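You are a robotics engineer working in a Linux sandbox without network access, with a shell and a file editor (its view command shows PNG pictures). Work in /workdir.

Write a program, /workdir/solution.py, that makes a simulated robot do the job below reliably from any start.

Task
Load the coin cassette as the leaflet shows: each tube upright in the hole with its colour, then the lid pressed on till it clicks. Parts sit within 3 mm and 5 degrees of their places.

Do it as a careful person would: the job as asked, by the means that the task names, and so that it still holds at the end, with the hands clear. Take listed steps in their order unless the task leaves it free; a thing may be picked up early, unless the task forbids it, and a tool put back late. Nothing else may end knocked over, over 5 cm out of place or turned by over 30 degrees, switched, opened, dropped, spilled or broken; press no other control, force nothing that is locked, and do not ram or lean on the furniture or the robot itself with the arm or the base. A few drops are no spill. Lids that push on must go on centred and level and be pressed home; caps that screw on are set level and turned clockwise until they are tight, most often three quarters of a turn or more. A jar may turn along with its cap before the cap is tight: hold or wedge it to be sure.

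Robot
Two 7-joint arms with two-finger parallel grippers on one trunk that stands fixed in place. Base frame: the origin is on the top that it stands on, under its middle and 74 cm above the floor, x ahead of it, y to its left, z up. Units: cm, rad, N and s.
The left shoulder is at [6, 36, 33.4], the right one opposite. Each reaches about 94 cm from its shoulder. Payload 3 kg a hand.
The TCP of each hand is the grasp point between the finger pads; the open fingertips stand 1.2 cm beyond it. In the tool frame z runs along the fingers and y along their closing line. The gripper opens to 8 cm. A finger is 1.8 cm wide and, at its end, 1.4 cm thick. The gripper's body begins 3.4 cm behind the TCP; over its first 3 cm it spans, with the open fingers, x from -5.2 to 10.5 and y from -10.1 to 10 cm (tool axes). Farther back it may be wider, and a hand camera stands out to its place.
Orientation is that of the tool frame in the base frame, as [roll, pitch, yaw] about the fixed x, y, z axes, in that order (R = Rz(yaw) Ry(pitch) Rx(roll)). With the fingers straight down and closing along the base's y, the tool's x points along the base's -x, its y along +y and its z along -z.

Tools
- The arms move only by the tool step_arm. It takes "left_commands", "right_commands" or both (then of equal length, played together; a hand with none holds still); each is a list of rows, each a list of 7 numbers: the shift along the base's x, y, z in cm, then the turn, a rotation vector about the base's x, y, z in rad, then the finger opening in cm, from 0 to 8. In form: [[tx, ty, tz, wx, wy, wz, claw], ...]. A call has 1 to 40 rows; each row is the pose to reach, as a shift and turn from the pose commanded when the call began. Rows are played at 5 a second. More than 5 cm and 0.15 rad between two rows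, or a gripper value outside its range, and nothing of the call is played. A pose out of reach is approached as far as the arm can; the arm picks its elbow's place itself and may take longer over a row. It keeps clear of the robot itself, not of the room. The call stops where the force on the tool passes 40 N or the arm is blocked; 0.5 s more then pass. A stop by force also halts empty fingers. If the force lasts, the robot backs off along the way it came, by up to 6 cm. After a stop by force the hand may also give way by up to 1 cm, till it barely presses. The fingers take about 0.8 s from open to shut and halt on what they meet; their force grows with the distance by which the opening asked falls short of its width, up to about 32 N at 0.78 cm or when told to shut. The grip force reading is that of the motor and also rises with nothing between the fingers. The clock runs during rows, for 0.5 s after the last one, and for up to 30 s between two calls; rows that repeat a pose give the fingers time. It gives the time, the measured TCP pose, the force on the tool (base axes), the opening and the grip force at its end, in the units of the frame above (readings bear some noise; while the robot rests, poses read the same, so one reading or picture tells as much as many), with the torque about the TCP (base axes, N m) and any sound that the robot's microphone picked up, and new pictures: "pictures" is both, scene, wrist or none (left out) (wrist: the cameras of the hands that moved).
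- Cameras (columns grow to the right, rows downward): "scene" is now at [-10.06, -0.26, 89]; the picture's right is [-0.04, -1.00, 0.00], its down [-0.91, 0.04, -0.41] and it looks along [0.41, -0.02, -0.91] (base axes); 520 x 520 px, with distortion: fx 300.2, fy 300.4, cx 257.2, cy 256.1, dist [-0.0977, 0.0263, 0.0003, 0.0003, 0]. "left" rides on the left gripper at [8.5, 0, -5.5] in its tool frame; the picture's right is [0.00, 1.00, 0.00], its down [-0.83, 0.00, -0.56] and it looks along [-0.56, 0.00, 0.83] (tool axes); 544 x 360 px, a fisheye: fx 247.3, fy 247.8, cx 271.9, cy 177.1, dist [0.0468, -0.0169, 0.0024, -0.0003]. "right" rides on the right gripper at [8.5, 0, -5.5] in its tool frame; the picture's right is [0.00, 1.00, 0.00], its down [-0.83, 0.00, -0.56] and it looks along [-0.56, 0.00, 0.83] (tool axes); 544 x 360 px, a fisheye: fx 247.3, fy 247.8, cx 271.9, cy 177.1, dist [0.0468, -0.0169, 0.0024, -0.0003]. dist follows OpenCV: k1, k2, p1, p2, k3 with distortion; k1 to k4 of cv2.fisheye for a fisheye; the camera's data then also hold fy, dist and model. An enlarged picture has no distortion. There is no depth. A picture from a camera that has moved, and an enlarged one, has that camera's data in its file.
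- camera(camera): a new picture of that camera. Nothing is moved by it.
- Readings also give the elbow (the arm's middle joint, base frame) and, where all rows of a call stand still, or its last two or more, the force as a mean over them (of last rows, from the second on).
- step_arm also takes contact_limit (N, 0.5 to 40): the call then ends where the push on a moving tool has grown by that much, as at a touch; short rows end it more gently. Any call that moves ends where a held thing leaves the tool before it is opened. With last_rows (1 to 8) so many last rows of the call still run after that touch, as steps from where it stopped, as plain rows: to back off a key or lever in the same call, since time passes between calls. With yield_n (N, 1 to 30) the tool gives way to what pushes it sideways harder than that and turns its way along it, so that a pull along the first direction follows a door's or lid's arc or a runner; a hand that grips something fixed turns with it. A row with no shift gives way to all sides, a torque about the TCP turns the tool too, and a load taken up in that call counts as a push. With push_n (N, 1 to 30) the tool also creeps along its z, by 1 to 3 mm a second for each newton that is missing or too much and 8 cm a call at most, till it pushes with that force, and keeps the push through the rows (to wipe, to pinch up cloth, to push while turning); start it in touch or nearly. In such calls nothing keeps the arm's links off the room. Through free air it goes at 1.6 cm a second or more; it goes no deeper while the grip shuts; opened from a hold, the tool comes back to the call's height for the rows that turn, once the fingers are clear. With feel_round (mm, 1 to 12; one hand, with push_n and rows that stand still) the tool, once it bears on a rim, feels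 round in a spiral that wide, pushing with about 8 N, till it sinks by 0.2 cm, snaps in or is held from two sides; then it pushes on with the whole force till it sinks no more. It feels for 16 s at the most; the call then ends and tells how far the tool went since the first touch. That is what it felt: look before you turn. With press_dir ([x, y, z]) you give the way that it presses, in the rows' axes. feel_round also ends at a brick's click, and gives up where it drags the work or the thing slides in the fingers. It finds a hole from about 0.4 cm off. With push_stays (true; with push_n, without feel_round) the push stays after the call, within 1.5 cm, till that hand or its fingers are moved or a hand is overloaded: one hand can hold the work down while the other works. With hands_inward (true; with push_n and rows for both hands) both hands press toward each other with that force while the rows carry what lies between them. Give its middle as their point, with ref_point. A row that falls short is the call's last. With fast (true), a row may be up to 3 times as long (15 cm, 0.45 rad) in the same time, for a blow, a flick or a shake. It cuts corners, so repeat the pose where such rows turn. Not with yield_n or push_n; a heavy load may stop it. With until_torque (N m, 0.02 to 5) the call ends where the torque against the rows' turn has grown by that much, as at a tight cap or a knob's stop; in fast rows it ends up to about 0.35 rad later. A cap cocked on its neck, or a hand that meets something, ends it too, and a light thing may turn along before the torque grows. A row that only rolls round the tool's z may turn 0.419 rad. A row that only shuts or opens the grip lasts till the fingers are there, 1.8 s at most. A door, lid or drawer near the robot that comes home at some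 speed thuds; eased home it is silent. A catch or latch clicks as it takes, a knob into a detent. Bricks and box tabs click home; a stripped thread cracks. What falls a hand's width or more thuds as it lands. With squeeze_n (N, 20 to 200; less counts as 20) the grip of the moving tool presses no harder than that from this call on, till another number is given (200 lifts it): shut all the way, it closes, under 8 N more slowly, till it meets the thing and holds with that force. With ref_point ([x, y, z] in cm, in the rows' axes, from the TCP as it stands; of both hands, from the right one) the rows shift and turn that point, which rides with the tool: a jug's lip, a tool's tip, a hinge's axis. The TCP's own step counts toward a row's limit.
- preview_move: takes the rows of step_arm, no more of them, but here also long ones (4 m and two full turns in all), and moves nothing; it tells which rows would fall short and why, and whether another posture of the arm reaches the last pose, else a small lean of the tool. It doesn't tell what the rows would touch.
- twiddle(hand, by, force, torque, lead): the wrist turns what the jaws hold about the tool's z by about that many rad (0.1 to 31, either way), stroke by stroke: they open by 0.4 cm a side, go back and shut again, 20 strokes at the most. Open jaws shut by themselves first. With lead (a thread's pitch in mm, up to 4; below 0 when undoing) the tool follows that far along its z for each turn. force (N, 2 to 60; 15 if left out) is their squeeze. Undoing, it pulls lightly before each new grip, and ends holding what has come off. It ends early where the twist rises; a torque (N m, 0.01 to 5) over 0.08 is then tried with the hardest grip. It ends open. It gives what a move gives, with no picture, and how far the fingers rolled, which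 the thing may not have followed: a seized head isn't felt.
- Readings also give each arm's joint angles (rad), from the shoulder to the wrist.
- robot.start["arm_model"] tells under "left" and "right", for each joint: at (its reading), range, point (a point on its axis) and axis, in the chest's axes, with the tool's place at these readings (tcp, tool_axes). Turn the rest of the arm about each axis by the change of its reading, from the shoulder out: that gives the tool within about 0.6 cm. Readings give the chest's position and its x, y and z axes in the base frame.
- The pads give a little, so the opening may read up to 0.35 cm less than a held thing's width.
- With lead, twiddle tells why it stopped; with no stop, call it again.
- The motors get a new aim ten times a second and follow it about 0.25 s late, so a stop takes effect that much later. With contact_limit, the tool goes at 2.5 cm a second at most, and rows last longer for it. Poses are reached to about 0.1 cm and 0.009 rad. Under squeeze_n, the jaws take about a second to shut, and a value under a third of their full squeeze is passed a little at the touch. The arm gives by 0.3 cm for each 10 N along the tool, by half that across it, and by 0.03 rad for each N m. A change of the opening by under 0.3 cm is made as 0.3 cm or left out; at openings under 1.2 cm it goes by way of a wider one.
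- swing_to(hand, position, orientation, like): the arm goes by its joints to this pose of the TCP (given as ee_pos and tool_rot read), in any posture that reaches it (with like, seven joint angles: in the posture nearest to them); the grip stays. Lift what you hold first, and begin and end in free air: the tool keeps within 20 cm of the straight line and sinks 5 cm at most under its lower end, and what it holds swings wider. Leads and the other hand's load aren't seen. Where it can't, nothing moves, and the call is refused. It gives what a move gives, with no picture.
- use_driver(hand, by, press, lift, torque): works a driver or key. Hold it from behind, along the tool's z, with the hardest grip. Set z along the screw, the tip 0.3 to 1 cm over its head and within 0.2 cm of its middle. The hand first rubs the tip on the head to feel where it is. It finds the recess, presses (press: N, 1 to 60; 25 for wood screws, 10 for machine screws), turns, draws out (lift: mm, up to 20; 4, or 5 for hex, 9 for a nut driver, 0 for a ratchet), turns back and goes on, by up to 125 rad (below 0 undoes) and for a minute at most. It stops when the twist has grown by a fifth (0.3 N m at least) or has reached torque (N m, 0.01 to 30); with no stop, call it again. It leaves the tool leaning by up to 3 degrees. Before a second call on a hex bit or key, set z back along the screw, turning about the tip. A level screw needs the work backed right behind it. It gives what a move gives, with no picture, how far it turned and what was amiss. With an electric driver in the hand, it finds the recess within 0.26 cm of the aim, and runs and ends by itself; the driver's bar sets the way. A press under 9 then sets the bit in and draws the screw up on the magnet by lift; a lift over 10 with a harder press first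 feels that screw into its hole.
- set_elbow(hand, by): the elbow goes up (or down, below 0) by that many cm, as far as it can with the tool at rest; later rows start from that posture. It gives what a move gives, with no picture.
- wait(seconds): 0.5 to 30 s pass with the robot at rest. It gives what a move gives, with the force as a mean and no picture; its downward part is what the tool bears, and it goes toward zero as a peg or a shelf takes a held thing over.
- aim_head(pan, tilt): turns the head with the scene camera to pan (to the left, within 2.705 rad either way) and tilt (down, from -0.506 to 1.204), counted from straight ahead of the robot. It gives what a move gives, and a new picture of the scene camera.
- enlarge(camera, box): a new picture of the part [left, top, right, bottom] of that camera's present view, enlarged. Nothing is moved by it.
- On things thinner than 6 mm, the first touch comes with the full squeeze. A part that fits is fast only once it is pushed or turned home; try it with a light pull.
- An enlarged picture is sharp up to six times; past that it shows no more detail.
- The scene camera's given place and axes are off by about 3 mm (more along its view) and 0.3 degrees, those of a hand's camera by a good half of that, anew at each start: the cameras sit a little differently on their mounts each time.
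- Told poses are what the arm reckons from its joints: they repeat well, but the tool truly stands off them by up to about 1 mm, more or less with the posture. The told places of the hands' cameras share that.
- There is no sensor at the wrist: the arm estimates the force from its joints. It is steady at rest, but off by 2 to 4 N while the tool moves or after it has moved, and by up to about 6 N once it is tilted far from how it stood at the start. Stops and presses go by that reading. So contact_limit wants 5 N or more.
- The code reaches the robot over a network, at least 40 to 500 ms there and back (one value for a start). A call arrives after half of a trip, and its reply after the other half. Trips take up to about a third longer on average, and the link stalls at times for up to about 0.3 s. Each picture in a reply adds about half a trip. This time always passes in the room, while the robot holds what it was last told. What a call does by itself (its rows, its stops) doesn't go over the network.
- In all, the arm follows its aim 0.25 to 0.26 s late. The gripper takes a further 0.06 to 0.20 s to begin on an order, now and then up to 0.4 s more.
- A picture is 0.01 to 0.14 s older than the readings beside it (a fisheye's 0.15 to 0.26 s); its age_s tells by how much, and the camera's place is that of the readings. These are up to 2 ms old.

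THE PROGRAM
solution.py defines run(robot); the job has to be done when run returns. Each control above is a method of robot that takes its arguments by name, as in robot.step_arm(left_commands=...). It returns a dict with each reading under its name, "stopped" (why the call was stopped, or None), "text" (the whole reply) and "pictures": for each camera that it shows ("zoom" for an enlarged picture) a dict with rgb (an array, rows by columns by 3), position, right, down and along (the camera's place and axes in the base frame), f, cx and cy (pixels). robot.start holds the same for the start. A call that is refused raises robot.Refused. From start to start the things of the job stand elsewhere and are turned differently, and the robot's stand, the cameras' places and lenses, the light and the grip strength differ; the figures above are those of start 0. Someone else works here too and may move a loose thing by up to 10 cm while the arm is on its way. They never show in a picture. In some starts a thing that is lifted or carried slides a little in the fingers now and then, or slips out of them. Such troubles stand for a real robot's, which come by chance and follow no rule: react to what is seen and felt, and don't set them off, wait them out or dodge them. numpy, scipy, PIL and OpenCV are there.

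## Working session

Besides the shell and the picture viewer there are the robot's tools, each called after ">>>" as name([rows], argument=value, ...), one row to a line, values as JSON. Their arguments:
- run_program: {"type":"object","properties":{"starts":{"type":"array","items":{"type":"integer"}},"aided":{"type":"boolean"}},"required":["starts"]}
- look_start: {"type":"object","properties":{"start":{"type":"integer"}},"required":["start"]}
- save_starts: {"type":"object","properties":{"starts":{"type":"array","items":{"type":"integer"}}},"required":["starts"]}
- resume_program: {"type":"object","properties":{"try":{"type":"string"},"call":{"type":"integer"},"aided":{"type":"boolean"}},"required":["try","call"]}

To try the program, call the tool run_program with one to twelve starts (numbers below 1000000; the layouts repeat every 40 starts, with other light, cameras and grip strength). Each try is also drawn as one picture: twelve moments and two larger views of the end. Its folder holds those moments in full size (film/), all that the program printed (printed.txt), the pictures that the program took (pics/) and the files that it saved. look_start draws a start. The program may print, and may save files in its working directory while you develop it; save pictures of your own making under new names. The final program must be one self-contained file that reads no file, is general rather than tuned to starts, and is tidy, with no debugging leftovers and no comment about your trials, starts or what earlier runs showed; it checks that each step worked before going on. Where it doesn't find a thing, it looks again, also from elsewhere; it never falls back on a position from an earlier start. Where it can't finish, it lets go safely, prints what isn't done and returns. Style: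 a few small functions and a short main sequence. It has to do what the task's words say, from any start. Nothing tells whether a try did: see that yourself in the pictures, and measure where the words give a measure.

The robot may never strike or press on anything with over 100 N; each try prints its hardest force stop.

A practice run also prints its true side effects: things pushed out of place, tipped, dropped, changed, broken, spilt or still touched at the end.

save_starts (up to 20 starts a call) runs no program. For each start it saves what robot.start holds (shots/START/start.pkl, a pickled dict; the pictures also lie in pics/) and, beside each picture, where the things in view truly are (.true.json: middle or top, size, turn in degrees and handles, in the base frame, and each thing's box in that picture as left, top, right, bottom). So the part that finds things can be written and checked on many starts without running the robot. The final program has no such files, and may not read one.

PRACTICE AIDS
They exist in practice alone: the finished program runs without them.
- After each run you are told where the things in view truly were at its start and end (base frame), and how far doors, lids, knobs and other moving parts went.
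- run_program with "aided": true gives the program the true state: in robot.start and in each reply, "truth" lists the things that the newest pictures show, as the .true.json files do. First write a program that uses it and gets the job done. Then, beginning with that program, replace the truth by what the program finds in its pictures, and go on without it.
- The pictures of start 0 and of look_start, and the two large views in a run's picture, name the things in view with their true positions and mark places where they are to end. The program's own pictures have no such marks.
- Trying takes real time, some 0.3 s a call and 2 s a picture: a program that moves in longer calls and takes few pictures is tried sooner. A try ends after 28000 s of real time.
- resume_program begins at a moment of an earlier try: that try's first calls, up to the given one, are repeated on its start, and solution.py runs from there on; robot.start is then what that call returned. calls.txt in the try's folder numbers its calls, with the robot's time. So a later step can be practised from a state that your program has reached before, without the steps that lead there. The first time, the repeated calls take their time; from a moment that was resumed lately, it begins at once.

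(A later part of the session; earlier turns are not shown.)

View /workdir/v/a.png

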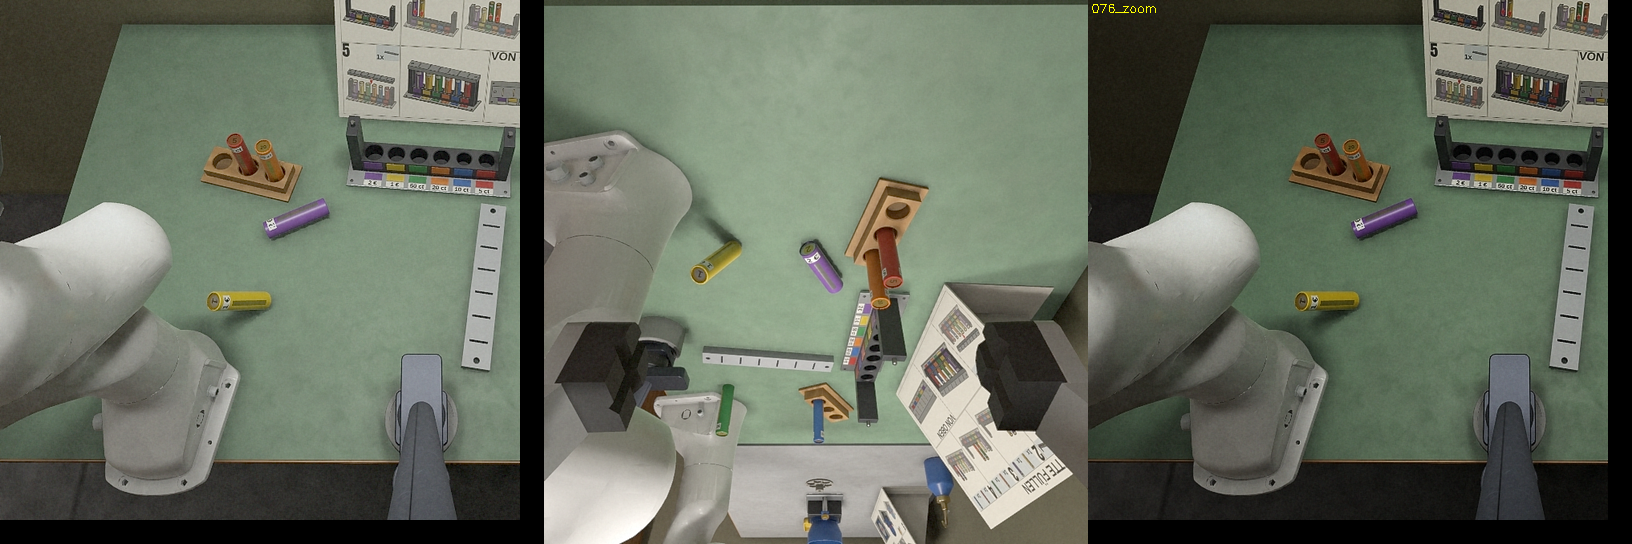

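```bash
cd /workdir && cat build.sh && wc -l src/*.py && cat src/a_shapes.py src/b_see.py
```

```text
#!/bin/sh
cat src/a_*.py src/b_*.py src/c_*.py src/d_*.py src/e_*.py src/f_*.py > prog.py
if [ "$1" = clean ]; then cp prog.py solution.py; else cat prog.py src/z_dbg.py $1 > solution.py; fi
python -c "import ast;ast.parse(open('solution.py').read())" && wc -l prog.py
  237 src/a_shapes.py
  129 src/b_see.py
  142 src/c_arm.py
   76 src/d_scene.py
  174 src/e_plan.py
  182 src/f_steps.py
   11 src/x_collect.py
   25 src/x_post.py
   25 src/x_prev.py
   57 src/z_dbg.py
 1058 total
"""Load the coin cassette: each tube into the hole of its colour, then the lid.

Lengths are in cm. A pose is (x, y, z, roll, pitch, yaw) in the base frame.
A hand's pose has its x toward the hand camera and its z toward the wrist.
"""
from collections import namedtuple
from copy import copy
from itertools import islice, product

import cv2
import numpy as np
from scipy.spatial.transform import Rotation

# ---------------------------------------------------------------- geometry


def pose_at(x=0., y=0., z=0., roll=0., pitch=0., yaw=0.):
    """One pose, or an array of poses where the arguments are arrays."""
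    return np.stack(np.broadcast_arrays(x, y, z, roll, pitch, yaw), -1).astype(float)


def grid(*axes):
    """All combinations of the given values, one in each row."""
    return np.array(list(product(*map(np.atleast_1d, axes))), float)


def axes_of(pose):
    return Rotation.from_euler('xyz', pose[..., 3:]).as_matrix()


def to_base(pose, points):
    return points @ axes_of(pose).swapaxes(-1, -2) + pose[..., None, :3]


def to_local(pose, points):
    return (points - pose[:3]) @ axes_of(pose)


def unit(v):
    return v / (np.linalg.norm(v, axis=-1, keepdims=True) + 1e-9)


def wrapped(angle, period=2 * np.pi):
    return (angle + period / 2) % period - period / 2


def grip_of(hands, things):
    """How things sit in hands: their place in the hand's axes and the difference in angles."""
    offset = (things - hands)[..., None, :3] @ axes_of(hands)
    return np.concatenate([offset[..., 0, :], (things - hands)[..., 3:]], -1)


def thing_in(hands, grip):
    return np.concatenate([to_base(hands, grip[None, :3])[..., 0, :], hands[..., 3:] + grip[3:]], -1)


def hand_for(things, grips):
    hands = things - grips
    hands[..., 4] = wrapped(hands[..., 4])
    hands[..., :3] = things[..., :3] - (axes_of(hands) @ grips[..., :3, None])[..., 0]
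    return hands


def box(x, y, z):
    """A box as its low and its high corner. One number stands for plus and minus."""
    return np.array([(-r, r) if np.isscalar(r) else r for r in (x, y, z)], float).T


def path(*corners, step=.5):
    """Points along straight lines, each with the direction of its line."""
    parts = []
    for a, b in zip(np.array(corners, float), np.array(corners[1:], float)):
        n = int(np.linalg.norm(b - a) / step) + 1
        along = (np.arange(n)[:, None] + .5) / n
        parts.append(np.c_[a + along * (b - a), np.tile(unit(b - a), (n, 1))])
    return np.vstack(parts)


def rectangle(x, y, z, step=.5):
    (x0, y0, _), (x1, y1, _) = box(x, y, 0)
    return path((x0, y0, z), (x1, y0, z), (x1, y1, z), (x0, y1, z), (x0, y0, z), step=step)


def circle(x, y, z, radius, n=20):
    c, s = np.cos(np.arange(n) * 2 * np.pi / n), np.sin(np.arange(n) * 2 * np.pi / n)
    return np.c_[x + radius * c, y + radius * s, np.full(n, z), -s, c, np.zeros(n)]


# ---------------------------------------------------------------- the things

# Tube radii, in the order of the leaflet and of the holes. A tube's z points to its coin.
TUBES = dict(purple=1.468, yellow=1.342, green=1.392, orange=1.292, blue=1.168, red=1.242)
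HALF = 5.25                                     # half the length of a tube
HOLES = {name: (k - 2.5) * 3.8 for k, name in enumerate(TUBES)}
ROW, PIN = .4, 12.3                             # y of the holes and x of the pins in the frame
PLATE, BLOCK, POST, PIN_TOP = .85, 4.2, 11.9, 12.85
STAND_HOLES = grid((-4.8, 0, 4.8), 0, .7 + HALF)
SEATS = {name: np.array([x, ROW, 1.2 + HALF]) for name, x in HOLES.items()}
SEATS['lid'] = np.array([0, ROW, POST + .8])
LEAN = .5                                       # of the leaflet, per cm of height

ROUND = (*TUBES, 'tape', 'base', 'shoulder')
SOLIDS = {name: [box(r, r, HALF)] for name, r in TUBES.items()}
SOLIDS.update(
    table=[box(300, 300, (-50, 0))],
    wall=[box((0, 50), 300, 300)],
    pole=[box(3.5, 3.5, (0, 5)), box((-4, 6.4), 2, (9, 13)), box((-12, 1.5), 1.5, (0, 100))],
    base=[box(7, 7, (0, 42))],
    shoulder=[box(11, 11, (21, 45))],
    hand=[box((-5.2, 1.3), 10.1, (3.4, 9)), box(1, (1.5, 3.8), (-1.2, 3.4)), box(1, (-3.8, -1.5), (-1.2, 3.4))],
    tape=[box(6, 6, (0, 2.5))],
    lid=[box(13.4, 2.1, .8)],
    stand=[box(8, 3.6, (0, .7)), box(7.2, 2.5, (0, 2.7))],
    leaflet=[box((LEAN * z, 19.3), 21, (0, z + 2.5)) for z in np.arange(0, 26, 2)],
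    frame=[box(13.9, 4.35, (0, PLATE)), box(13.15, (-1.5, 2.3), (0, BLOCK)),
           box((11.42, 13.15), (-1.5, 2.3), (0, POST)), box((-13.15, -11.42), (-1.5, 2.3), (0, POST))])

# Hue in degrees, saturation and brightness, each from and to, with the mat as white balance.
COLOURS = dict(
    purple=(250, 320, .16, 1, .1, 9), yellow=(42, 66, .6, 1, .3, 9), green=(85, 160, .42, 1, .15, 9),
    orange=(19, 38, .72, 1, .3, 9), blue=(195, 245, .22, 1, .15, 9), red=(-20, 17, .55, 1, .2, 9),
    wood=(15, 42, .33, 1, .3, 9), mat=(70, 150, .14, .38, .1, 9), dark=(-30, 330, 0, .4, 0, .55),
    grey=(-30, 330, 0, .13, 0, 9), pale=(-30, 330, 0, .18, .75, 9))


def on_leaflet(y, z):
    return grid(0, y, z) @ [[1, 0, 0], [0, 1, 0], [LEAN, 0, 1]]


def tube_look(name, r):
    """A tube as seen from its y side. Its window and its label hide some of the colour."""
    def bands(angles, zs, radius):
        return np.array([[(radius * np.sin(a), radius * np.cos(a), z) for a in angles] for z in zs])

    return [(name, .7, bands((-1, -.5, 0, .5, 1), np.linspace(-5, 3.5, 8), .85 * r)),
            (name, .3, bands((-1, -.5, 0, .5, 1), np.linspace(-5, 5, 8), .85 * r).reshape(-1, 3)),
            ('mat', -.5, grid((-.7 * r, .7 * r), 0, np.linspace(-5, 5, 9))),
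            ('mat', -.4, np.r_[circle(0, 0, -5, .7 * r, 6), circle(0, 0, 5, .7 * r, 6)][:, :3]),
            (name, -1, grid((-r - 2, -r - .5, r + .5, r + 2), 0, np.linspace(-7, 7, 7))),
            (name, -.3, grid((-.5, .5), (-r, r), (-6.5, 6.5)))]


# How things look: groups of points, each with a colour that speaks for or against.
# Where a group comes in bands, the best point of each band counts.
LOOKS = {name: tube_look(name, r) for name, r in TUBES.items()}
LOOKS.update(
    lid=[('grey', .7, rectangle(12.9, 1.6, .8, 2.5)[:, :3]),
         ('mat', -.3, rectangle(12.9, 1.6, .8, 2.5)[:, :3]),
         ('mat', .3, rectangle(14, 2.7, 0, 2.5)[:, :3]),
         ('grey', -.7, rectangle(15, 3.7, 0, 2.5)[:, :3])],
    stand=[('wood', 1, rectangle(7.3, 2.9, 1, 2)[:, :3]),
           ('wood', -1, rectangle(8.8, 4.4, 1, 2)[:, :3])],
    tape=[('blue', 1, circle(0, 0, 2.4, 4.8)[:, :3]), ('blue', -1, circle(0, 0, 1.2, 7)[:, :3])],
    leaflet=[('pale', 1, on_leaflet(np.linspace(-20, 20, 11), (1, 25.5))),
             ('pale', .5, on_leaflet((-20, 20), np.linspace(1, 25, 7))),
             ('pale', -1, on_leaflet(np.linspace(-20, 20, 11), (-1.5, 28))),
             ('pale', -.5, on_leaflet((-22.5, 22.5), np.linspace(1, 25, 7)))],
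    frame=[('dark', .4, np.r_[grid(np.linspace(-PIN, PIN, 9), (-1, 1.8), BLOCK),
                              grid((-PIN, PIN), (-1, 1.8), (7, 9, 11.5))]),
           ('pale', .5, grid(np.linspace(-13, 13, 9), (-3.8, 2.9, 3.8), PLATE)),
           ('mat', -.3, rectangle(13.4, 3.8, PLATE, 3)[:, :3]),
           ('mat', .3, rectangle(14.5, 5, 0, 3)[:, :3])]
    + [(name, .1, grid((x - .8, x + .8), -2.35, PLATE)) for name, x in HOLES.items()])

# The edges by which the frame and the lid are measured.
EDGES = dict(
    lid=np.vstack([rectangle(13.4, 2.1, .8)] + [circle(x, 0, .8, .44, 12) for x in (-PIN, PIN)]
                  + [rectangle((x - .16, x + .16), 1.38, .8, .3) for x in HOLES.values()]),
    frame=np.vstack(
        [rectangle(13.9, 4.35, PLATE, .7), rectangle(11.42, (-1.52, 2.32), BLOCK, .7)]
        + [rectangle((x - 1.5, x + 1.5), (-3, -1.7), PLATE) for x in HOLES.values()]
        + [circle(x, ROW, BLOCK - .15, TUBES[name] + .05) for name, x in HOLES.items()]
        + [rectangle(sorted((11.42 * side, 13.15 * side)), (-1.5, 2.3), POST, .4) for side in (-1, 1)]
        + [path((x, y, BLOCK), (x, y, POST), step=.8) for x, y in grid((-13.15, -11.42, 11.42, 13.15), (-1.5, 2.3))]))


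def edges(name, eye):
    """Points on a thing's edges with their directions, for an eye given in its own axes."""
    if name not in TUBES:
        return EDGES[name]
    r = TUBES[name]
    angles = np.arctan2(eye[1], eye[0]) + np.array([-1, 1]) * np.arccos(min(1, r / np.hypot(*eye[:2])))
    sides = [path((x, y, .2 - HALF), (x, y, HALF - .2), step=.3) for x, y in r * np.c_[np.cos(angles), np.sin(angles)]]
    return np.vstack(sides + [circle(0, 0, z, r - .02, 40) for z in (.05 - HALF, HALF - .05)])


def hull(name):
    """Points all round a tube or the lid."""
    if name in TUBES:
        return np.vstack([circle(0, 0, z, TUBES[name], 6)[:, :3] for z in np.linspace(-HALF, HALF, 6)])
    return np.vstack([rectangle(13.4, 2.1, z, 1.5)[:, :3] for z in (-.8, .8)])


def width_of(name):
    return 2 * TUBES.get(name, 2.1)


def is_standing(name, pose):
    return name in TUBES and abs(np.sin(pose[4])) < .1


def flipped(pose):
    return pose + pose_at(pitch=wrapped(pose[4] + np.pi) - pose[4])


def hand_points(opening):
    """Points all round the fingers, the body, the camera and the wrist of a hand."""
    pads = np.array([-1, 1])[:, None] * (opening / 2 + np.array([0, 1.4, 2.7]))
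    return np.vstack(
        [grid((-.9, .9), pads[:, :2].ravel(), (-1.2, .4)), grid((-1, 1), pads[:, 2], 2),
         grid(np.linspace(-3.2, 3.2, 5), np.linspace(-10.1, 10.1, 13), 3.4),
         grid(np.r_[-5.2, 5:11.5:1.8], np.linspace(-2.6, 2.6, 4), 3.8), grid((-5.2, 11.5), (-2.6, 0, 2.6), (6.4, 9.5)),
         rectangle(3.2, 10.1, 6.4, 2)[:, :3], rectangle(3.2, 10.1, 9.3, 3)[:, :3]]
        + [circle(0, 0, z, 6.5, 10)[:, :3] for z in (13, 18, 23, 28)])


def gap(things, points, pad=0.):
    """Distance from each point to the nearest of the things, which are widened by pad."""
    flat, nearest = points.reshape(-1, 3), np.full(points.shape[:-1], 20.).ravel()
    for name, pose in things.items():
        solids = np.array(SOLIDS[name.split()[0]]) + np.array([[-pad, -pad, 0], [pad, pad, 0]])
        local = to_local(pose, flat)
        if name.split()[0] in ROUND:
            local = np.c_[np.hypot(local[:, 0], local[:, 1]), np.zeros(len(local)), local[:, 2]]
        near = np.flatnonzero(((local > solids[:, 0].min(0) - 9) & (local < solids[:, 1].max(0) + 9)).all(1))
        for low, high in solids:
            out = np.maximum(low - local[near], local[near] - high)
            nearest[near] = np.minimum(nearest[near], np.linalg.norm(out.clip(0), axis=1) + out.max(1).clip(max=0))
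    return nearest.reshape(points.shape[:-1])


def without(things, *names):
    return {name: pose for name, pose in things.items() if name not in names}


def seat_of(name, frame):
    return np.r_[to_base(frame, SEATS[name][None])[0], frame[3:]]


# ---------------------------------------------------------------- seeing

TABLE = grid(np.arange(-4, 76, 1.25), np.arange(-65, 66, 1.25))


class View:
    """A picture with its camera and a map for each colour."""

    def __init__(self, picture):
        self.picture = picture
        self.eye = np.array(picture['position'], float)
        self.axes = np.array([picture[k] for k in ('right', 'down', 'along')], float)
        rgb = cv2.GaussianBlur(picture['rgb'].astype(np.float32), (0, 0), .7) + 1
        hue, saturation, value = cv2.split(cv2.cvtColor(rgb, cv2.COLOR_RGB2HSV))
        mat = (abs(hue - 108) < 35) & (abs(saturation - .24) < .12) & (value > 30)
        rgb *= (.8, 1, .77) / np.median(rgb[mat], 0) if mat.mean() > .02 else 1 / np.median(rgb)
        hsv = cv2.cvtColor(rgb, cv2.COLOR_RGB2HSV)
        hsv[..., 0] = (hsv[..., 0] + 30) % 360 - 30
        self.maps = {name: cv2.GaussianBlur(
            np.float32(cv2.inRange(hsv, np.float32(c[::2]), np.float32(c[1::2])) > 0), (0, 0), 1)
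            for name, c in COLOURS.items()}

    def within(self, pose):
        """The same view, in the axes of this pose."""
        view = copy(self)
        view.eye, view.axes = to_local(pose, self.eye), self.axes @ axes_of(pose)
        return view

    def pixels(self, points):
        p = self.picture
        x, y, z = np.moveaxis(np.float32((points - self.eye) @ self.axes.T), -1, 0)
        k1, k2 = np.float32(p['dist'][:2]) if p.get('model') in ('fisheye', 'radial') else (0, 0)
        off = np.hypot(x, y) + 1e-6
        r = np.arctan2(off, z) if p.get('model') == 'fisheye' else off / np.maximum(z, 1)
        scale = r * (1 + r * r * (k1 + k2 * r * r)) / off
        return np.stack([p['f'] * scale * x + p['cx'], p.get('fy', p['f']) * scale * y + p['cy']], -1)

    def sample(self, image, points):
        """The image's values at an array of rows of points."""
        return cv2.remap(image, np.float32(self.pixels(points)), None, cv2.INTER_LINEAR)

    def colour(self, name, points):
        return self.sample(self.maps[name], points)


def likeness(views, name, poses):
    """How much the pictures look like the thing at each pose: up to about 1 for each view."""
    score, axes = np.zeros(len(poses)), axes_of(poses)
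    for view in views:
        if name in TUBES:
            side = unit(np.cross(view.eye - poses[:, :3], axes[..., 2]))
            axes = np.stack([side, np.cross(axes[..., 2], side), axes[..., 2]], -1)
        for colour, weight, points in LOOKS[name]:
            found = view.colour(colour, points.reshape(-1, 3) @ axes.swapaxes(1, 2) + poses[:, None, :3])
            score += weight * found.reshape(len(poses), len(points), -1).max(2).mean(1)
    return score


def climb(score, guess, spread, rounds=10):
    """Cross-entropy search for the best pose near the guess. Gives it and its score."""
    rng, pose, steps = np.random.default_rng(0), guess, np.diag(spread)
    for _ in range(rounds):
        trials = pose + rng.normal(size=(250, len(steps))) @ steps
        strain = (((trials - guess) / (spread + 1e-9)) ** 2).sum(1)
        best = trials[np.argsort(score(trials) - .005 * strain)[-25:]]
        pose, steps = best.mean(0), (best - pose) / 5
    return pose, score(pose[None])[0]


def search(views, name, height, pitch=0., turns=24, taken=None):
    """The best pose on the table for a thing at this height and pitch, and its score."""
    def score(poses):
        return likeness(views, name, poses) - (gap(taken or {}, poses[:, :3] * (1, 1, 0) + (0, 0, .3), 1) < 0)

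    colour, _, points = LOOKS[name][0]
    cells = np.c_[TABLE, np.full(len(TABLE), height + points[..., 2].mean())]
    hits = sum(view.colour(colour, cells[None])[0] for view in views)
    seeds = TABLE[hits >= min(.3, np.sort(hits)[-4])][:5000]
    poses = pose_at(*seeds.T[..., None], height, 0, pitch, np.arange(turns) * 2 * np.pi / turns).reshape(-1, 6)
    first = np.concatenate([score(part) for part in np.array_split(poses, len(poses) // 4000 + 1)])
    spread = pose_at(.7, .7, yaw=.08 * (turns > 1))
    return max((climb(score, poses[k], spread, 6) for k in np.argsort(first)[-4:]), key=lambda found: found[1])


def fit_edges(view, name, pose, spread, blur, others):
    """The nearby pose at which the thing's edges lie on the picture's, and the share that do."""
    lines = edges(name, to_local(pose, view.eye))
    points = to_base(pose, lines[:, :3])
    pixels = view.pixels(points)
    sight = points[:, None] + (view.eye - points)[:, None] * np.linspace(.015, .8, 60)[:, None]
    image = cv2.GaussianBlur(np.sqrt(np.float32(view.picture['rgb'])), (0, 0), blur)
    shown = (gap({**others, name: pose}, sight).min(1) > -.08) & (abs(pixels / image.shape[1::-1] - .5) < .48).all(1)
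    if shown.sum() < 30:
        return pose, 0
    along = unit(view.pixels(to_base(pose, lines[:, :3] + .05 * lines[:, 3:])) - pixels)[shown]
    slopes = [cv2.Sobel(image, -1, *order) for order in ((1, 0), (0, 1))]
    steepest = cv2.dilate(np.sqrt((slopes[0] ** 2 + slopes[1] ** 2).sum(2)), np.ones((int(6 * blur),) * 2))
    slopes = [slope / (cv2.GaussianBlur(steepest, (0, 0), blur)[..., None] + .6 / blur) for slope in slopes]

    def score(poses):
        right, down = (view.sample(slope, to_base(poses, lines[shown, :3])) for slope in slopes)
        return np.linalg.norm(right * along[:, 1:] - down * along[:, :1], axis=2).mean(1)

    return climb(score, pose, spread, 16)


def measure(view, name, guesses, doubt, slack, others):
    """A thing's pose in a close picture: by colour within doubt, then by edges, also within slack."""
    rough, score = climb(lambda poses: likeness([view], name, poses), guesses[0], doubt)
    fits = []
    for pose in (rough, *guesses):
        for spread, blur in ((doubt / 2, 4), (doubt / 4 + slack, 2), (doubt / 8 + slack / 2, 1.3)):
            pose, quality = fit_edges(view, name, pose, spread, blur, others)
        fits.append((pose, quality))
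    pose, quality = max(fits, key=lambda fit: fit[1])
    if score < .3 or quality < .35:
        raise Retry(f'{name}: not where it was expected')
    return pose


def enlarged(robot, camera, lens, points):
    """A view, enlarged to hold these points of the lens's view."""
    size = np.array(lens.picture['rgb'].shape[1::-1])
    pixels = lens.pixels(points).clip(0, size)
    half = np.clip(np.ptp(pixels, axis=0).max() / 2 + 12, 45, size.min() / 2)
    middle = np.clip((pixels.min(0) + pixels.max(0)) / 2, half, size - half)
    return View(robot.enlarge(camera=camera, box=np.r_[middle - half, middle + half].tolist())['pictures']['zoom'])
```

```bash
cd /workdir && cat src/c_arm.py src/d_scene.py
```

```text
# ---------------------------------------------------------------- an arm


class Retry(Exception):
    """A step did not work, so the table has to be looked at anew."""


def between(corners, length, turn):
    """Poses from one corner to the next, at most this far apart, without the first corner."""
    parts = []
    for a, b in zip(corners, corners[1:]):
        n = int(max(np.linalg.norm((b - a)[:3]) / length, np.linalg.norm((b - a)[3:]) / turn)) + 1
        parts.append(np.linspace(a, b, n + 1)[1:])
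    return np.vstack(parts)


class Arm:
    """One arm: its readings, the pose it was told (aim) and a model of its joints."""

    def __init__(self, robot, side):
        self.robot, self.side = robot, side
        self.sign = 1 if side == 'left' else -1
        self.model = {key: np.array(value) for key, value in robot.start['arm_model'][side].items()}
        self.chest = np.array(robot.start['chest position'])
        self.shoulder = self.chest + self.model['point'][0]
        self.rest = self.unwound(pose_at(30, 66 * self.sign, 42, 0, .15, np.pi / 2 * self.sign))
        self.opening, self.grip, self.clicked = 8., None, False
        self.aim = np.full(6, np.pi)
        self.read(robot.start)
        self.pose = self.aim = self.unwound(self.pose)
        self.lens = View(robot.start['pictures'][side]).within(self.pose)

    def read(self, reply):
        self.pose = np.r_[reply[self.side + '_ee_pos'], reply[self.side + '_tool_rot']]
        self.pose[3] = wrapped(self.pose[3] - np.pi)
        self.pose[5] = self.aim[5] + wrapped(self.pose[5] - self.aim[5])
        self.width = reply[self.side + '_width']
        self.angles = np.array(reply[self.side + '_joint angles'])
        self.clicked |= any(word in str(reply.get('heard')) for word in ('snap', 'click'))
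        return reply

    def bearing(self, poses):
        return np.arctan2(poses[..., 1] - self.shoulder[1], poses[..., 0] - self.shoulder[0])

    def unwound(self, poses):
        """The same poses, with the yaw counted from the middle of the last joint's range."""
        middle = self.bearing(poses) + np.pi + self.sign * self.model['range'][6].mean()
        return poses + pose_at(yaw=middle + wrapped(poses[..., 5] - middle) - poses[..., 5])

    def forward(self, angles):
        """TCP, hand axes, and a point and the axis of each joint, for rows of joint angles."""
        turn, shift, points, axes = np.eye(3)[None], np.tile(self.chest, (len(angles), 1)), [], []
        for point, axis, change in zip(self.model['point'], self.model['axis'], (angles - self.model['at']).T):
            points.append(shift + turn @ point)
            axes.append(np.broadcast_to(turn @ axis, shift.shape))
            turn = turn @ Rotation.from_rotvec(np.outer(change, axis)).as_matrix()
            shift = points[-1] - turn @ point
        hand = turn @ (self.model['tool_axes'].T * (1, -1, -1))
        return shift + turn @ self.model['tcp'], hand, np.stack(points, 1), np.stack(axes, 1)

    def solve(self, poses):
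        """Joint angles with the elbow up, their least distance from a limit, and the joints' places."""
        angles = np.tile([0, 0, 0, 2., 0, 1.2, 0], (len(poses), 1))
        angles[:, 0] = -self.sign * self.bearing(poses)
        angles[:, 6] = self.sign * (poses[:, 5] - self.bearing(poses) - np.pi)
        wanted, free = axes_of(poses), [0, 1, 3, 4, 5, 6]
        for _ in range(14):
            tcp, hand, points, axes = self.forward(angles)
            miss = np.c_[(poses[:, :3] - tcp) / 30, Rotation.from_matrix(wanted @ hand.swapaxes(1, 2)).as_rotvec()]
            effect = np.concatenate([np.cross(axes, tcp[:, None] - points) / 30, axes], 2)[:, free]
            step = np.linalg.solve(effect @ effect.swapaxes(1, 2) + .003 * np.eye(6), effect @ miss[..., None])[..., 0]
            angles[:, free] += step / np.maximum(1, 2 * abs(step).max(1, keepdims=True))
        low, high = self.model['range'].T
        room = np.minimum(angles - low, high - angles).min(1)
        return angles, np.where(abs(miss).max(1) < .01, room, -1), points

    def rows(self, poses):
        turns = Rotation.from_matrix(axes_of(poses) @ axes_of(self.aim).T).as_rotvec()
        for last, turn in zip(turns, turns[1:]):
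            if np.linalg.norm(turn - last) > np.pi:
                turn -= 2 * np.pi * unit(turn)
        rows = np.c_[poses[:, :3] - self.aim[:3], turns, np.full(len(poses), self.opening)]
        return {self.side + '_commands': rows.tolist()}

    def can_follow(self, corners):
        """Whether the robot itself expects to reach these poses in turn."""
        try:
            return 'every row is in reach' in self.robot.preview_move(
                **self.rows(between([self.aim, *corners], 100, .8)))['text']
        except self.robot.Refused:
            return False

    def play(self, poses, **options):
        """Go through the poses and tell whether the hand got to the last."""
        for part in np.array_split(poses, (len(poses) - 1) // 32 + 1):
            stopped = self.read(self.robot.step_arm(**self.rows(part), **options))['stopped']
            off = abs(self.pose - part[-1])
            on_aim = not stopped and off[:3].max() < .25 and off[3:].max() < .025
            self.aim = part[-1] if on_aim else self.pose
            if stopped or off[:3].max() > 1 or off[3:].max() > .08:
                return False
        return True

    def move(self, *corners):
        """Go from corner to corner through free air, easing in and out."""
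        for corner in corners:
            steps = between([self.aim, corner], 4, .085)
            if abs(corner - self.aim).max() < 1e-3:
                continue
            share = np.r_[.25, .5 + np.arange(len(steps)) + .25, len(steps), len(steps)].clip(0, len(steps)) / len(steps)
            if not self.play(self.aim + np.outer(share, corner - self.aim)):
                raise Retry(f'the {self.side} hand did not get where it was sent')

    def feel_to(self, pose, limit=8, step=.5):
        """Go to the pose slowly and tell whether nothing was in the way."""
        return self.play(between([self.aim, pose], step, .03), contact_limit=limit)

    def feel_round(self, force):
        """Push down, feeling round for the way in."""
        self.play(np.tile(self.aim, (3, 1)), push_n=force, feel_round=3, press_dir=[0, 0, -1])
        self.aim = self.pose

    def set_fingers(self, opening):
        self.opening = opening
        self.play(np.tile(self.aim, (3, 1)))

    def holds(self, name):
        return self.opening == 0 and abs(self.width - width_of(name)) < .4

    def straighten(self):
        """Bring the joints back to their usual posture, with the hand where it is."""
        usual = self.solve(self.aim[None])[0][0]
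        if abs(self.angles - usual).max() > .25:
            turn = (self.aim[3:] + (np.pi, 0, 0)).tolist()
            self.read(self.robot.swing_to(hand=self.side, position=self.aim[:3].tolist(),
                                          orientation=wrapped(np.array(turn)).tolist(), like=usual.tolist()))

    def look_at(self, points):
        """An enlarged view of these points through the hand camera."""
        return enlarged(self.robot, self.side, self.lens, to_local(self.pose, points))


# ---------------------------------------------------------------- the table

UP = pose_at(z=1)
ROBOT = {'pole': pose_at(), 'base 1': pose_at(6, 36), 'base 2': pose_at(6, -36)}


def coin_vote(view, name, pose):
    """Above 0 where the label and the end faces say that a tube's coin is at its z end."""
    def share(colour, points):
        return view.colour(colour, to_base(pose, points)[None]).mean()

    r, eye = TUBES[name], unit(to_local(pose, view.eye))
    angles = np.arctan2(eye[1], eye[0]) + np.linspace(-1.3, 1.3, 14)
    band = np.array([(r * np.cos(a), r * np.sin(a), z) for a in angles for z in (3.8, 4.2, 4.6)])
    face = np.vstack([circle(0, 0, np.sign(eye[2]) * HALF, k * r)[:, :3] for k in (.2, .4, .6)])
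    label = share('grey', band) - share('grey', band * (1, 1, -1))
    return 3 * label * np.hypot(*eye[:2]) + eye[2] * (1 - 2 * share(name, face)) * (share(name, band * (1, 1, 0)) > .3)


class Scene:
    """The poses of the things that a set of views shows. Those named as loaded were felt to go home."""

    def __init__(self, views, loaded):
        self.views, self.loaded, self.things, self.seated = views, loaded, {}, []
        for name, turns, least in (('frame', 36, 1), ('leaflet', 24, .8), ('tape', 1, .6),
                                   ('stand 1', 24, .8), ('stand 2', 24, .8)):
            self.keep(name, *search(views, name.split()[0], 0, 0, turns, self.things), least)
        fixed = dict(self.things)
        for name in SEATS:
            self.keep(name, *self.find(name, fixed), .8 if name == 'lid' else .35)
        mat = TABLE[self.bare(TABLE[None])[0]]
        self.things.update(ROBOT, table=pose_at(), wall=pose_at(np.percentile(mat[:, 0], 99) + 3))

    def keep(self, name, pose, score, least):
        if score > least:
            self.things[name] = pose

    def bare(self, points):
        """Whether some view shows the bare mat at each of these rows of points."""
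        return np.max([view.colour('mat', points[..., :2] @ np.eye(2, 3)) for view in self.views], 0) > .6

    def find(self, name, fixed):
        """The best of the poses in which a tube or the lid can rest, and its score."""
        def near(pose, doubt):
            return climb(lambda poses: likeness(self.views, name, poses), pose, doubt, 6)

        if name == 'lid':
            found = [search(self.views, name, .8, 0, 36, fixed)]
        else:
            found = [search(self.views, name, HALF, 0, 1, fixed), search(self.views, name, TUBES[name], np.pi / 2, 24, fixed)]
            found += [near(pose_at(*hole), pose_at(.2, .2))
                      for stand in fixed if stand.startswith('stand') for hole in to_base(fixed[stand], STAND_HOLES)]
        pose, score = max(found, key=lambda pose_score: pose_score[1])
        if 'frame' in fixed:
            seat = seat_of(name, fixed['frame'])
            at_seat = near(seat, pose_at(.1, .1))[1] + .7 * (name in self.loaded)
            if at_seat > max(score, .5):
                self.seated.append(name)
                return seat, np.inf
        if pose[4] and sum(coin_vote(view, name, pose) for view in self.views) < 0:
            pose = flipped(pose)
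        return pose, score


def survey(robot, arms, head, loaded, thorough):
    """Look over the table from the head and the resting hands, and from more places if thorough."""
    views = [enlarged(robot, 'scene', head, grid((-2, 62), (-10 * arm.sign, 54 * arm.sign), 0)) for arm in arms]
    for arm in arms:
        views.append(arm.look_at(grid((2, 58), (40 * arm.sign, -5 * arm.sign), 0)))
        for lookout in (pose_at(4, -38 * arm.sign), pose_at(10, -20 * arm.sign, pitch=.5))[:2 * thorough]:
            arm.move(arm.rest + lookout)
            views.append(View(robot.camera(camera=arm.side)['pictures'][arm.side]))
        arm.move(arm.rest)
    return Scene(views, loaded)
```

```bash
cd /workdir && cat src/e_plan.py
```

```text
# ---------------------------------------------------------------- planning

LOOK_HEIGHT = 14                                # of the TCP over a thing, before it is grasped
LEVELS = np.array([9, 14, 18, 23, 32, 41])       # at which the TCP may travel
HUBS = grid((28, 40), (-24, 0, 24))             # by way of which it may travel
Move = namedtuple('Move', 'name arm there grip end look final')
CHANCE = np.random.default_rng(1)               # so that a second attempt differs from the first


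def opening_for(name):
    return width_of(name) + 2.4


def grips_for(name):
    """Ways to hold a thing, by kind: fit for its seat, to set it up elsewhere, to lay it anew."""
    def ways(degrees, spots):
        grips = pose_at(pitch=np.radians(np.repeat(degrees, len(spots))))
        grips[:, :3] = -(axes_of(grips) @ np.tile(spots, (len(degrees), 1))[..., None])[..., 0]
        return grips

    if name == 'lid':
        return [ways([0], grid(0, 0, .65)), ways([0, -15, 15, 30], grid((0, -4, 4, -8, 8), 0, .65))]
    return [ways([0], grid(0, 0, 3.05)),
            ways([-55, -48, -40, -30, -15, 0, 15, 30, 40, 48, 55, 65, 75], grid(0, 0, 2.75)),
            ways([-140, -130, -120, -105, -90, -75, -65, 90, 105, 120, 130, 140], grid(0, 0, (0, -2, 2, -3.8, 3.8)))]


def off_the_table(hands):
    """The same poses, raised where the fingertips would touch the table."""
    lowest = .3 + 1.2 * np.cos(hands[..., 4]) + .9 * abs(np.sin(hands[..., 4]))
    return hands + pose_at(z=np.maximum(lowest - hands[..., 2], 0))


def over(hands):
    return hands + pose_at(z=np.maximum(LOOK_HEIGHT - hands[..., 2], 5.5))


def in_the_way(arm, things, name):
    """All that the arm has to keep off while it deals with the named thing."""
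    return {**without(things, name), 'shoulder': pose_at(*arm.shoulder[:2] * (1, -1))}


def awkwardness(arm, obstacles, hands, opening):
    """A cost for each hand pose, infinite where it is out of reach or would touch something."""
    cost = np.full(len(hands), np.inf)
    _, room, joints = arm.solve(hands)
    forearm = np.linspace(joints[:, 3], joints[:, 4], 4, axis=1)[:, 2:]
    fit = (room > .04) & (abs(hands[:, 4]) < 1.35) & (gap(without(obstacles, *ROBOT), forearm).min(1) > 7)
    if fit.any():
        points = to_base(hands[fit], hand_points(opening))
        cost[fit] = 5 * (.35 - room[fit]).clip(0) + abs(hands[fit, 4]) + .3 * CHANCE.random(fit.sum())
        cost[fit] += .3 * (28 - np.linalg.norm(hands[fit, :2] - obstacles['shoulder'][:2], axis=1)).clip(0)
        for pad, price in ((.6, np.inf), (1.4, 2), (3, 1)):
            cost[fit] += np.where(gap(obstacles, points, pad).min(1) < 0, price, 0)
    return cost


def grasps(arms, things, name, grips):
    """The ways to take a thing with one of these grips, easiest first: (arm, hand pose, grip)."""
    pose, found = things[name], []
    if is_standing(name, pose):
        turned = pose + pose_at(yaw=np.arange(24) * np.pi / 12)
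    else:
        turned = np.array([pose, pose * (1, 1, 1, 1, -1, 1) + pose_at(yaw=np.pi)])
    turned, grips = np.repeat(turned, len(grips), 0), np.tile(grips, (len(turned), 1))
    for arm in arms:
        poses = arm.unwound(turned)
        hands = off_the_table(hand_for(poses, grips))
        cost = awkwardness(arm, in_the_way(arm, things, name), hands, opening_for(name))
        cost[gap({name: pose}, to_base(hands, hand_points(opening_for(name)))).min(1) < .15] = np.inf
        cost[arm.solve(over(hands))[1] < .02] = np.inf
        cost += .02 * np.linalg.norm(hands[:, :2] - arm.shoulder[:2], axis=1) + .2 * np.linalg.norm(grips[:, :3], axis=1)
        found += [(cost[k], arm, hands[k], grip_of(hands[k], poses[k])) for k in np.flatnonzero(cost < np.inf)]
    return [way[1:] for way in sorted(found, key=lambda way: way[0])]


def ways_to_seat(arm, scene, name, grip):
    """Ways to the seat, easiest first: (the thing's pose there, the hand's pose beside it for a look)."""
    frame, obstacles = scene.things['frame'], in_the_way(arm, scene.things, name)
    aside, rises = (10, (6.5,)) if name == 'lid' else (7, (5.5, 13))
    turn, side, rise = grid((0, np.pi), (-1, 1), rises).T
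    seats = arm.unwound(seat_of(name, frame) + pose_at(yaw=turn))
    hands = hand_for(seats, grip)
    besides = hands + pose_at(*np.outer(axes_of(frame)[:2, 1], side * aside), rise)
    cost = sum(awkwardness(arm, obstacles, poses, opening_for(name)) for poses in (hands, besides)) + side + rise / 3
    cost[gap(obstacles, to_base(thing_in(besides, grip), hull(name)), 1.5).min(1) < 1] = np.inf
    return [(seats[k], besides[k]) for k in np.argsort(cost) if cost[k] < np.inf]


def ways_to_spot(arm, scene, name, grip, near):
    """Ways to set a thing down on the bare mat, easiest first: (its pose there, the hand's pose over it)."""
    obstacles = in_the_way(arm, scene.things, name)
    pitch = 0 if -1.05 < wrapped(grip[4]) < 1.4 else np.pi / 2 * np.sign(wrapped(grip[4]))
    height = .8 if name == 'lid' else TUBES[name] if pitch else HALF
    spots = arm.unwound(grid(np.arange(18, 56, 3), np.arange(-39, 40, 3), height, 0, pitch, np.arange(12) * np.pi / 6))
    spots = spots[np.hypot(spots[:, 0] - arm.shoulder[0], abs(spots[:, 1]) - abs(arm.shoulder[1])) > 29]
    outline = to_base(spots, hull(name)[::3])
    room = gap(without(obstacles, 'table'), outline * (1, 1, 0) + (0, 0, .5)).min(1)
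    cost = .05 * np.linalg.norm(spots[:, :2] - near[:2], axis=1) - .7 * room.clip(0, 10) + abs(spots[:, 5] - near[5]) / 3
    cost[(room < 2.5) | ~scene.bare(outline).all(1)] = np.inf
    best = np.argsort(cost)[:600]
    hands = hand_for(spots[best], grip)
    cost = cost[best] + awkwardness(arm, obstacles, off_the_table(hands), opening_for(name))
    return [(spots[best[k]], hands[k] + 6 * UP) for k in np.argsort(cost) if cost[k] < np.inf]


def route(arm, obstacles, start, goal, points, lowest):
    """Corners of a way up, across and down to the goal on which the hand's points stay clear, or None."""
    def tops(pose):
        poses = pose + pose_at(z=np.unique((LEVELS.clip(lowest) - pose[2]).clip(0)))
        return poses[np.minimum.accumulate(arm.solve(poses)[1]) > .01]

    def clear(poses, pad):
        swept = to_base(poses, points)
        return np.minimum(gap(obstacles, swept, pad), gap(obstacles, swept - (0, 0, 2), pad)).min(1) > 0

    def length(way):
        return np.linalg.norm(np.diff([start, *way, goal], axis=0)[:, :3] * (1, 1, 2), axis=1).sum() + 8 * len(way)

    ends = tops(start), tops(goal)
    for pad in (1.4, .5) if all(map(len, ends)) else ():
        ways = [[a, b] for a, b in product(*(poses[clear(poses, pad)] for poses in ends))]
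        ways += [[a, np.r_[hub, max(a[2], b[2]), (a + b)[3:] / 2], b] for a, b in ways for hub in HUBS]
        for way in sorted(ways, key=length)[:60]:
            if clear(between(way, 2, .15), pad).all() and arm.solve(between(way, 5, .3))[1].min() > .01:
                return way + [goal]
    return None


def way_on(arm, scene, name, grip, ends, before=()):
    """The first of these ends that the arm can carry the thing to: the corners and the thing's pose there."""
    points = np.r_[hand_points(width_of(name)), to_base(grip, hull(name))]
    for end, look in islice(ends, 6):
        corners = route(arm, in_the_way(arm, scene.things, name), [arm.aim, *before][-1], look, points, 0)
        if corners and arm.can_follow([*before, *corners, hand_for(end, grip)]):
            return corners, end
    return None


def moves_for(arms, scene, name, kinds):
    """The moves that bring a thing nearer to its seat, with grips of these kinds."""
    def helps(spot, kind):
        things = {**scene.things, name: spot}
        return any(grasps(takers[better], things, name, grips[better]) for better in range(kind))

    grips = grips_for(name)
    seaters = [arm for arm in arms if way_on(arm, scene, name, grips[0][0], ways_to_seat(arm, scene, name, grips[0][0]))]
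    takers = [seaters, arms, arms]
    for kind in kinds[:len(grips) - kinds[0]] if seaters else ():
        found = grasps(takers[kind], scene.things, name, grips[kind])
        for arm, hand, grip in found[:6] + found[6:60:3]:
            obstacles = in_the_way(arm, scene.things, None)
            there = route(arm, obstacles, arm.aim, over(hand), hand_points(opening_for(name)), 18)
            if not there or not arm.can_follow(there + [hand]):
                continue
            ends = ways_to_seat(arm, scene, name, grip) if kind == 0 else (
                way for way in ways_to_spot(arm, scene, name, grip, hand)[:120:3] if helps(way[0], kind))
            way = way_on(arm, scene, name, grip, ends, there + [hand])
            if way:
                yield Move(name, arm, there, grip, way[1], way[0][-1], kind == 0)


def plan(arms, scene, wanted):
    """The next move for the wanted thing, or else for one that may be in its way."""
    def distance(name):
        return np.linalg.norm((scene.things[name] - scene.things[wanted])[:2])

    loose = [name for name in SEATS if name in scene.things and name not in scene.seated and distance(name) < 20]
    for name in sorted(loose, key=distance):
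        for move in moves_for(arms, scene, name, (0, 1, 2) if name == wanted else (1, 2)):
            return move
    raise Retry(f'{wanted}: no way to reach it')
```

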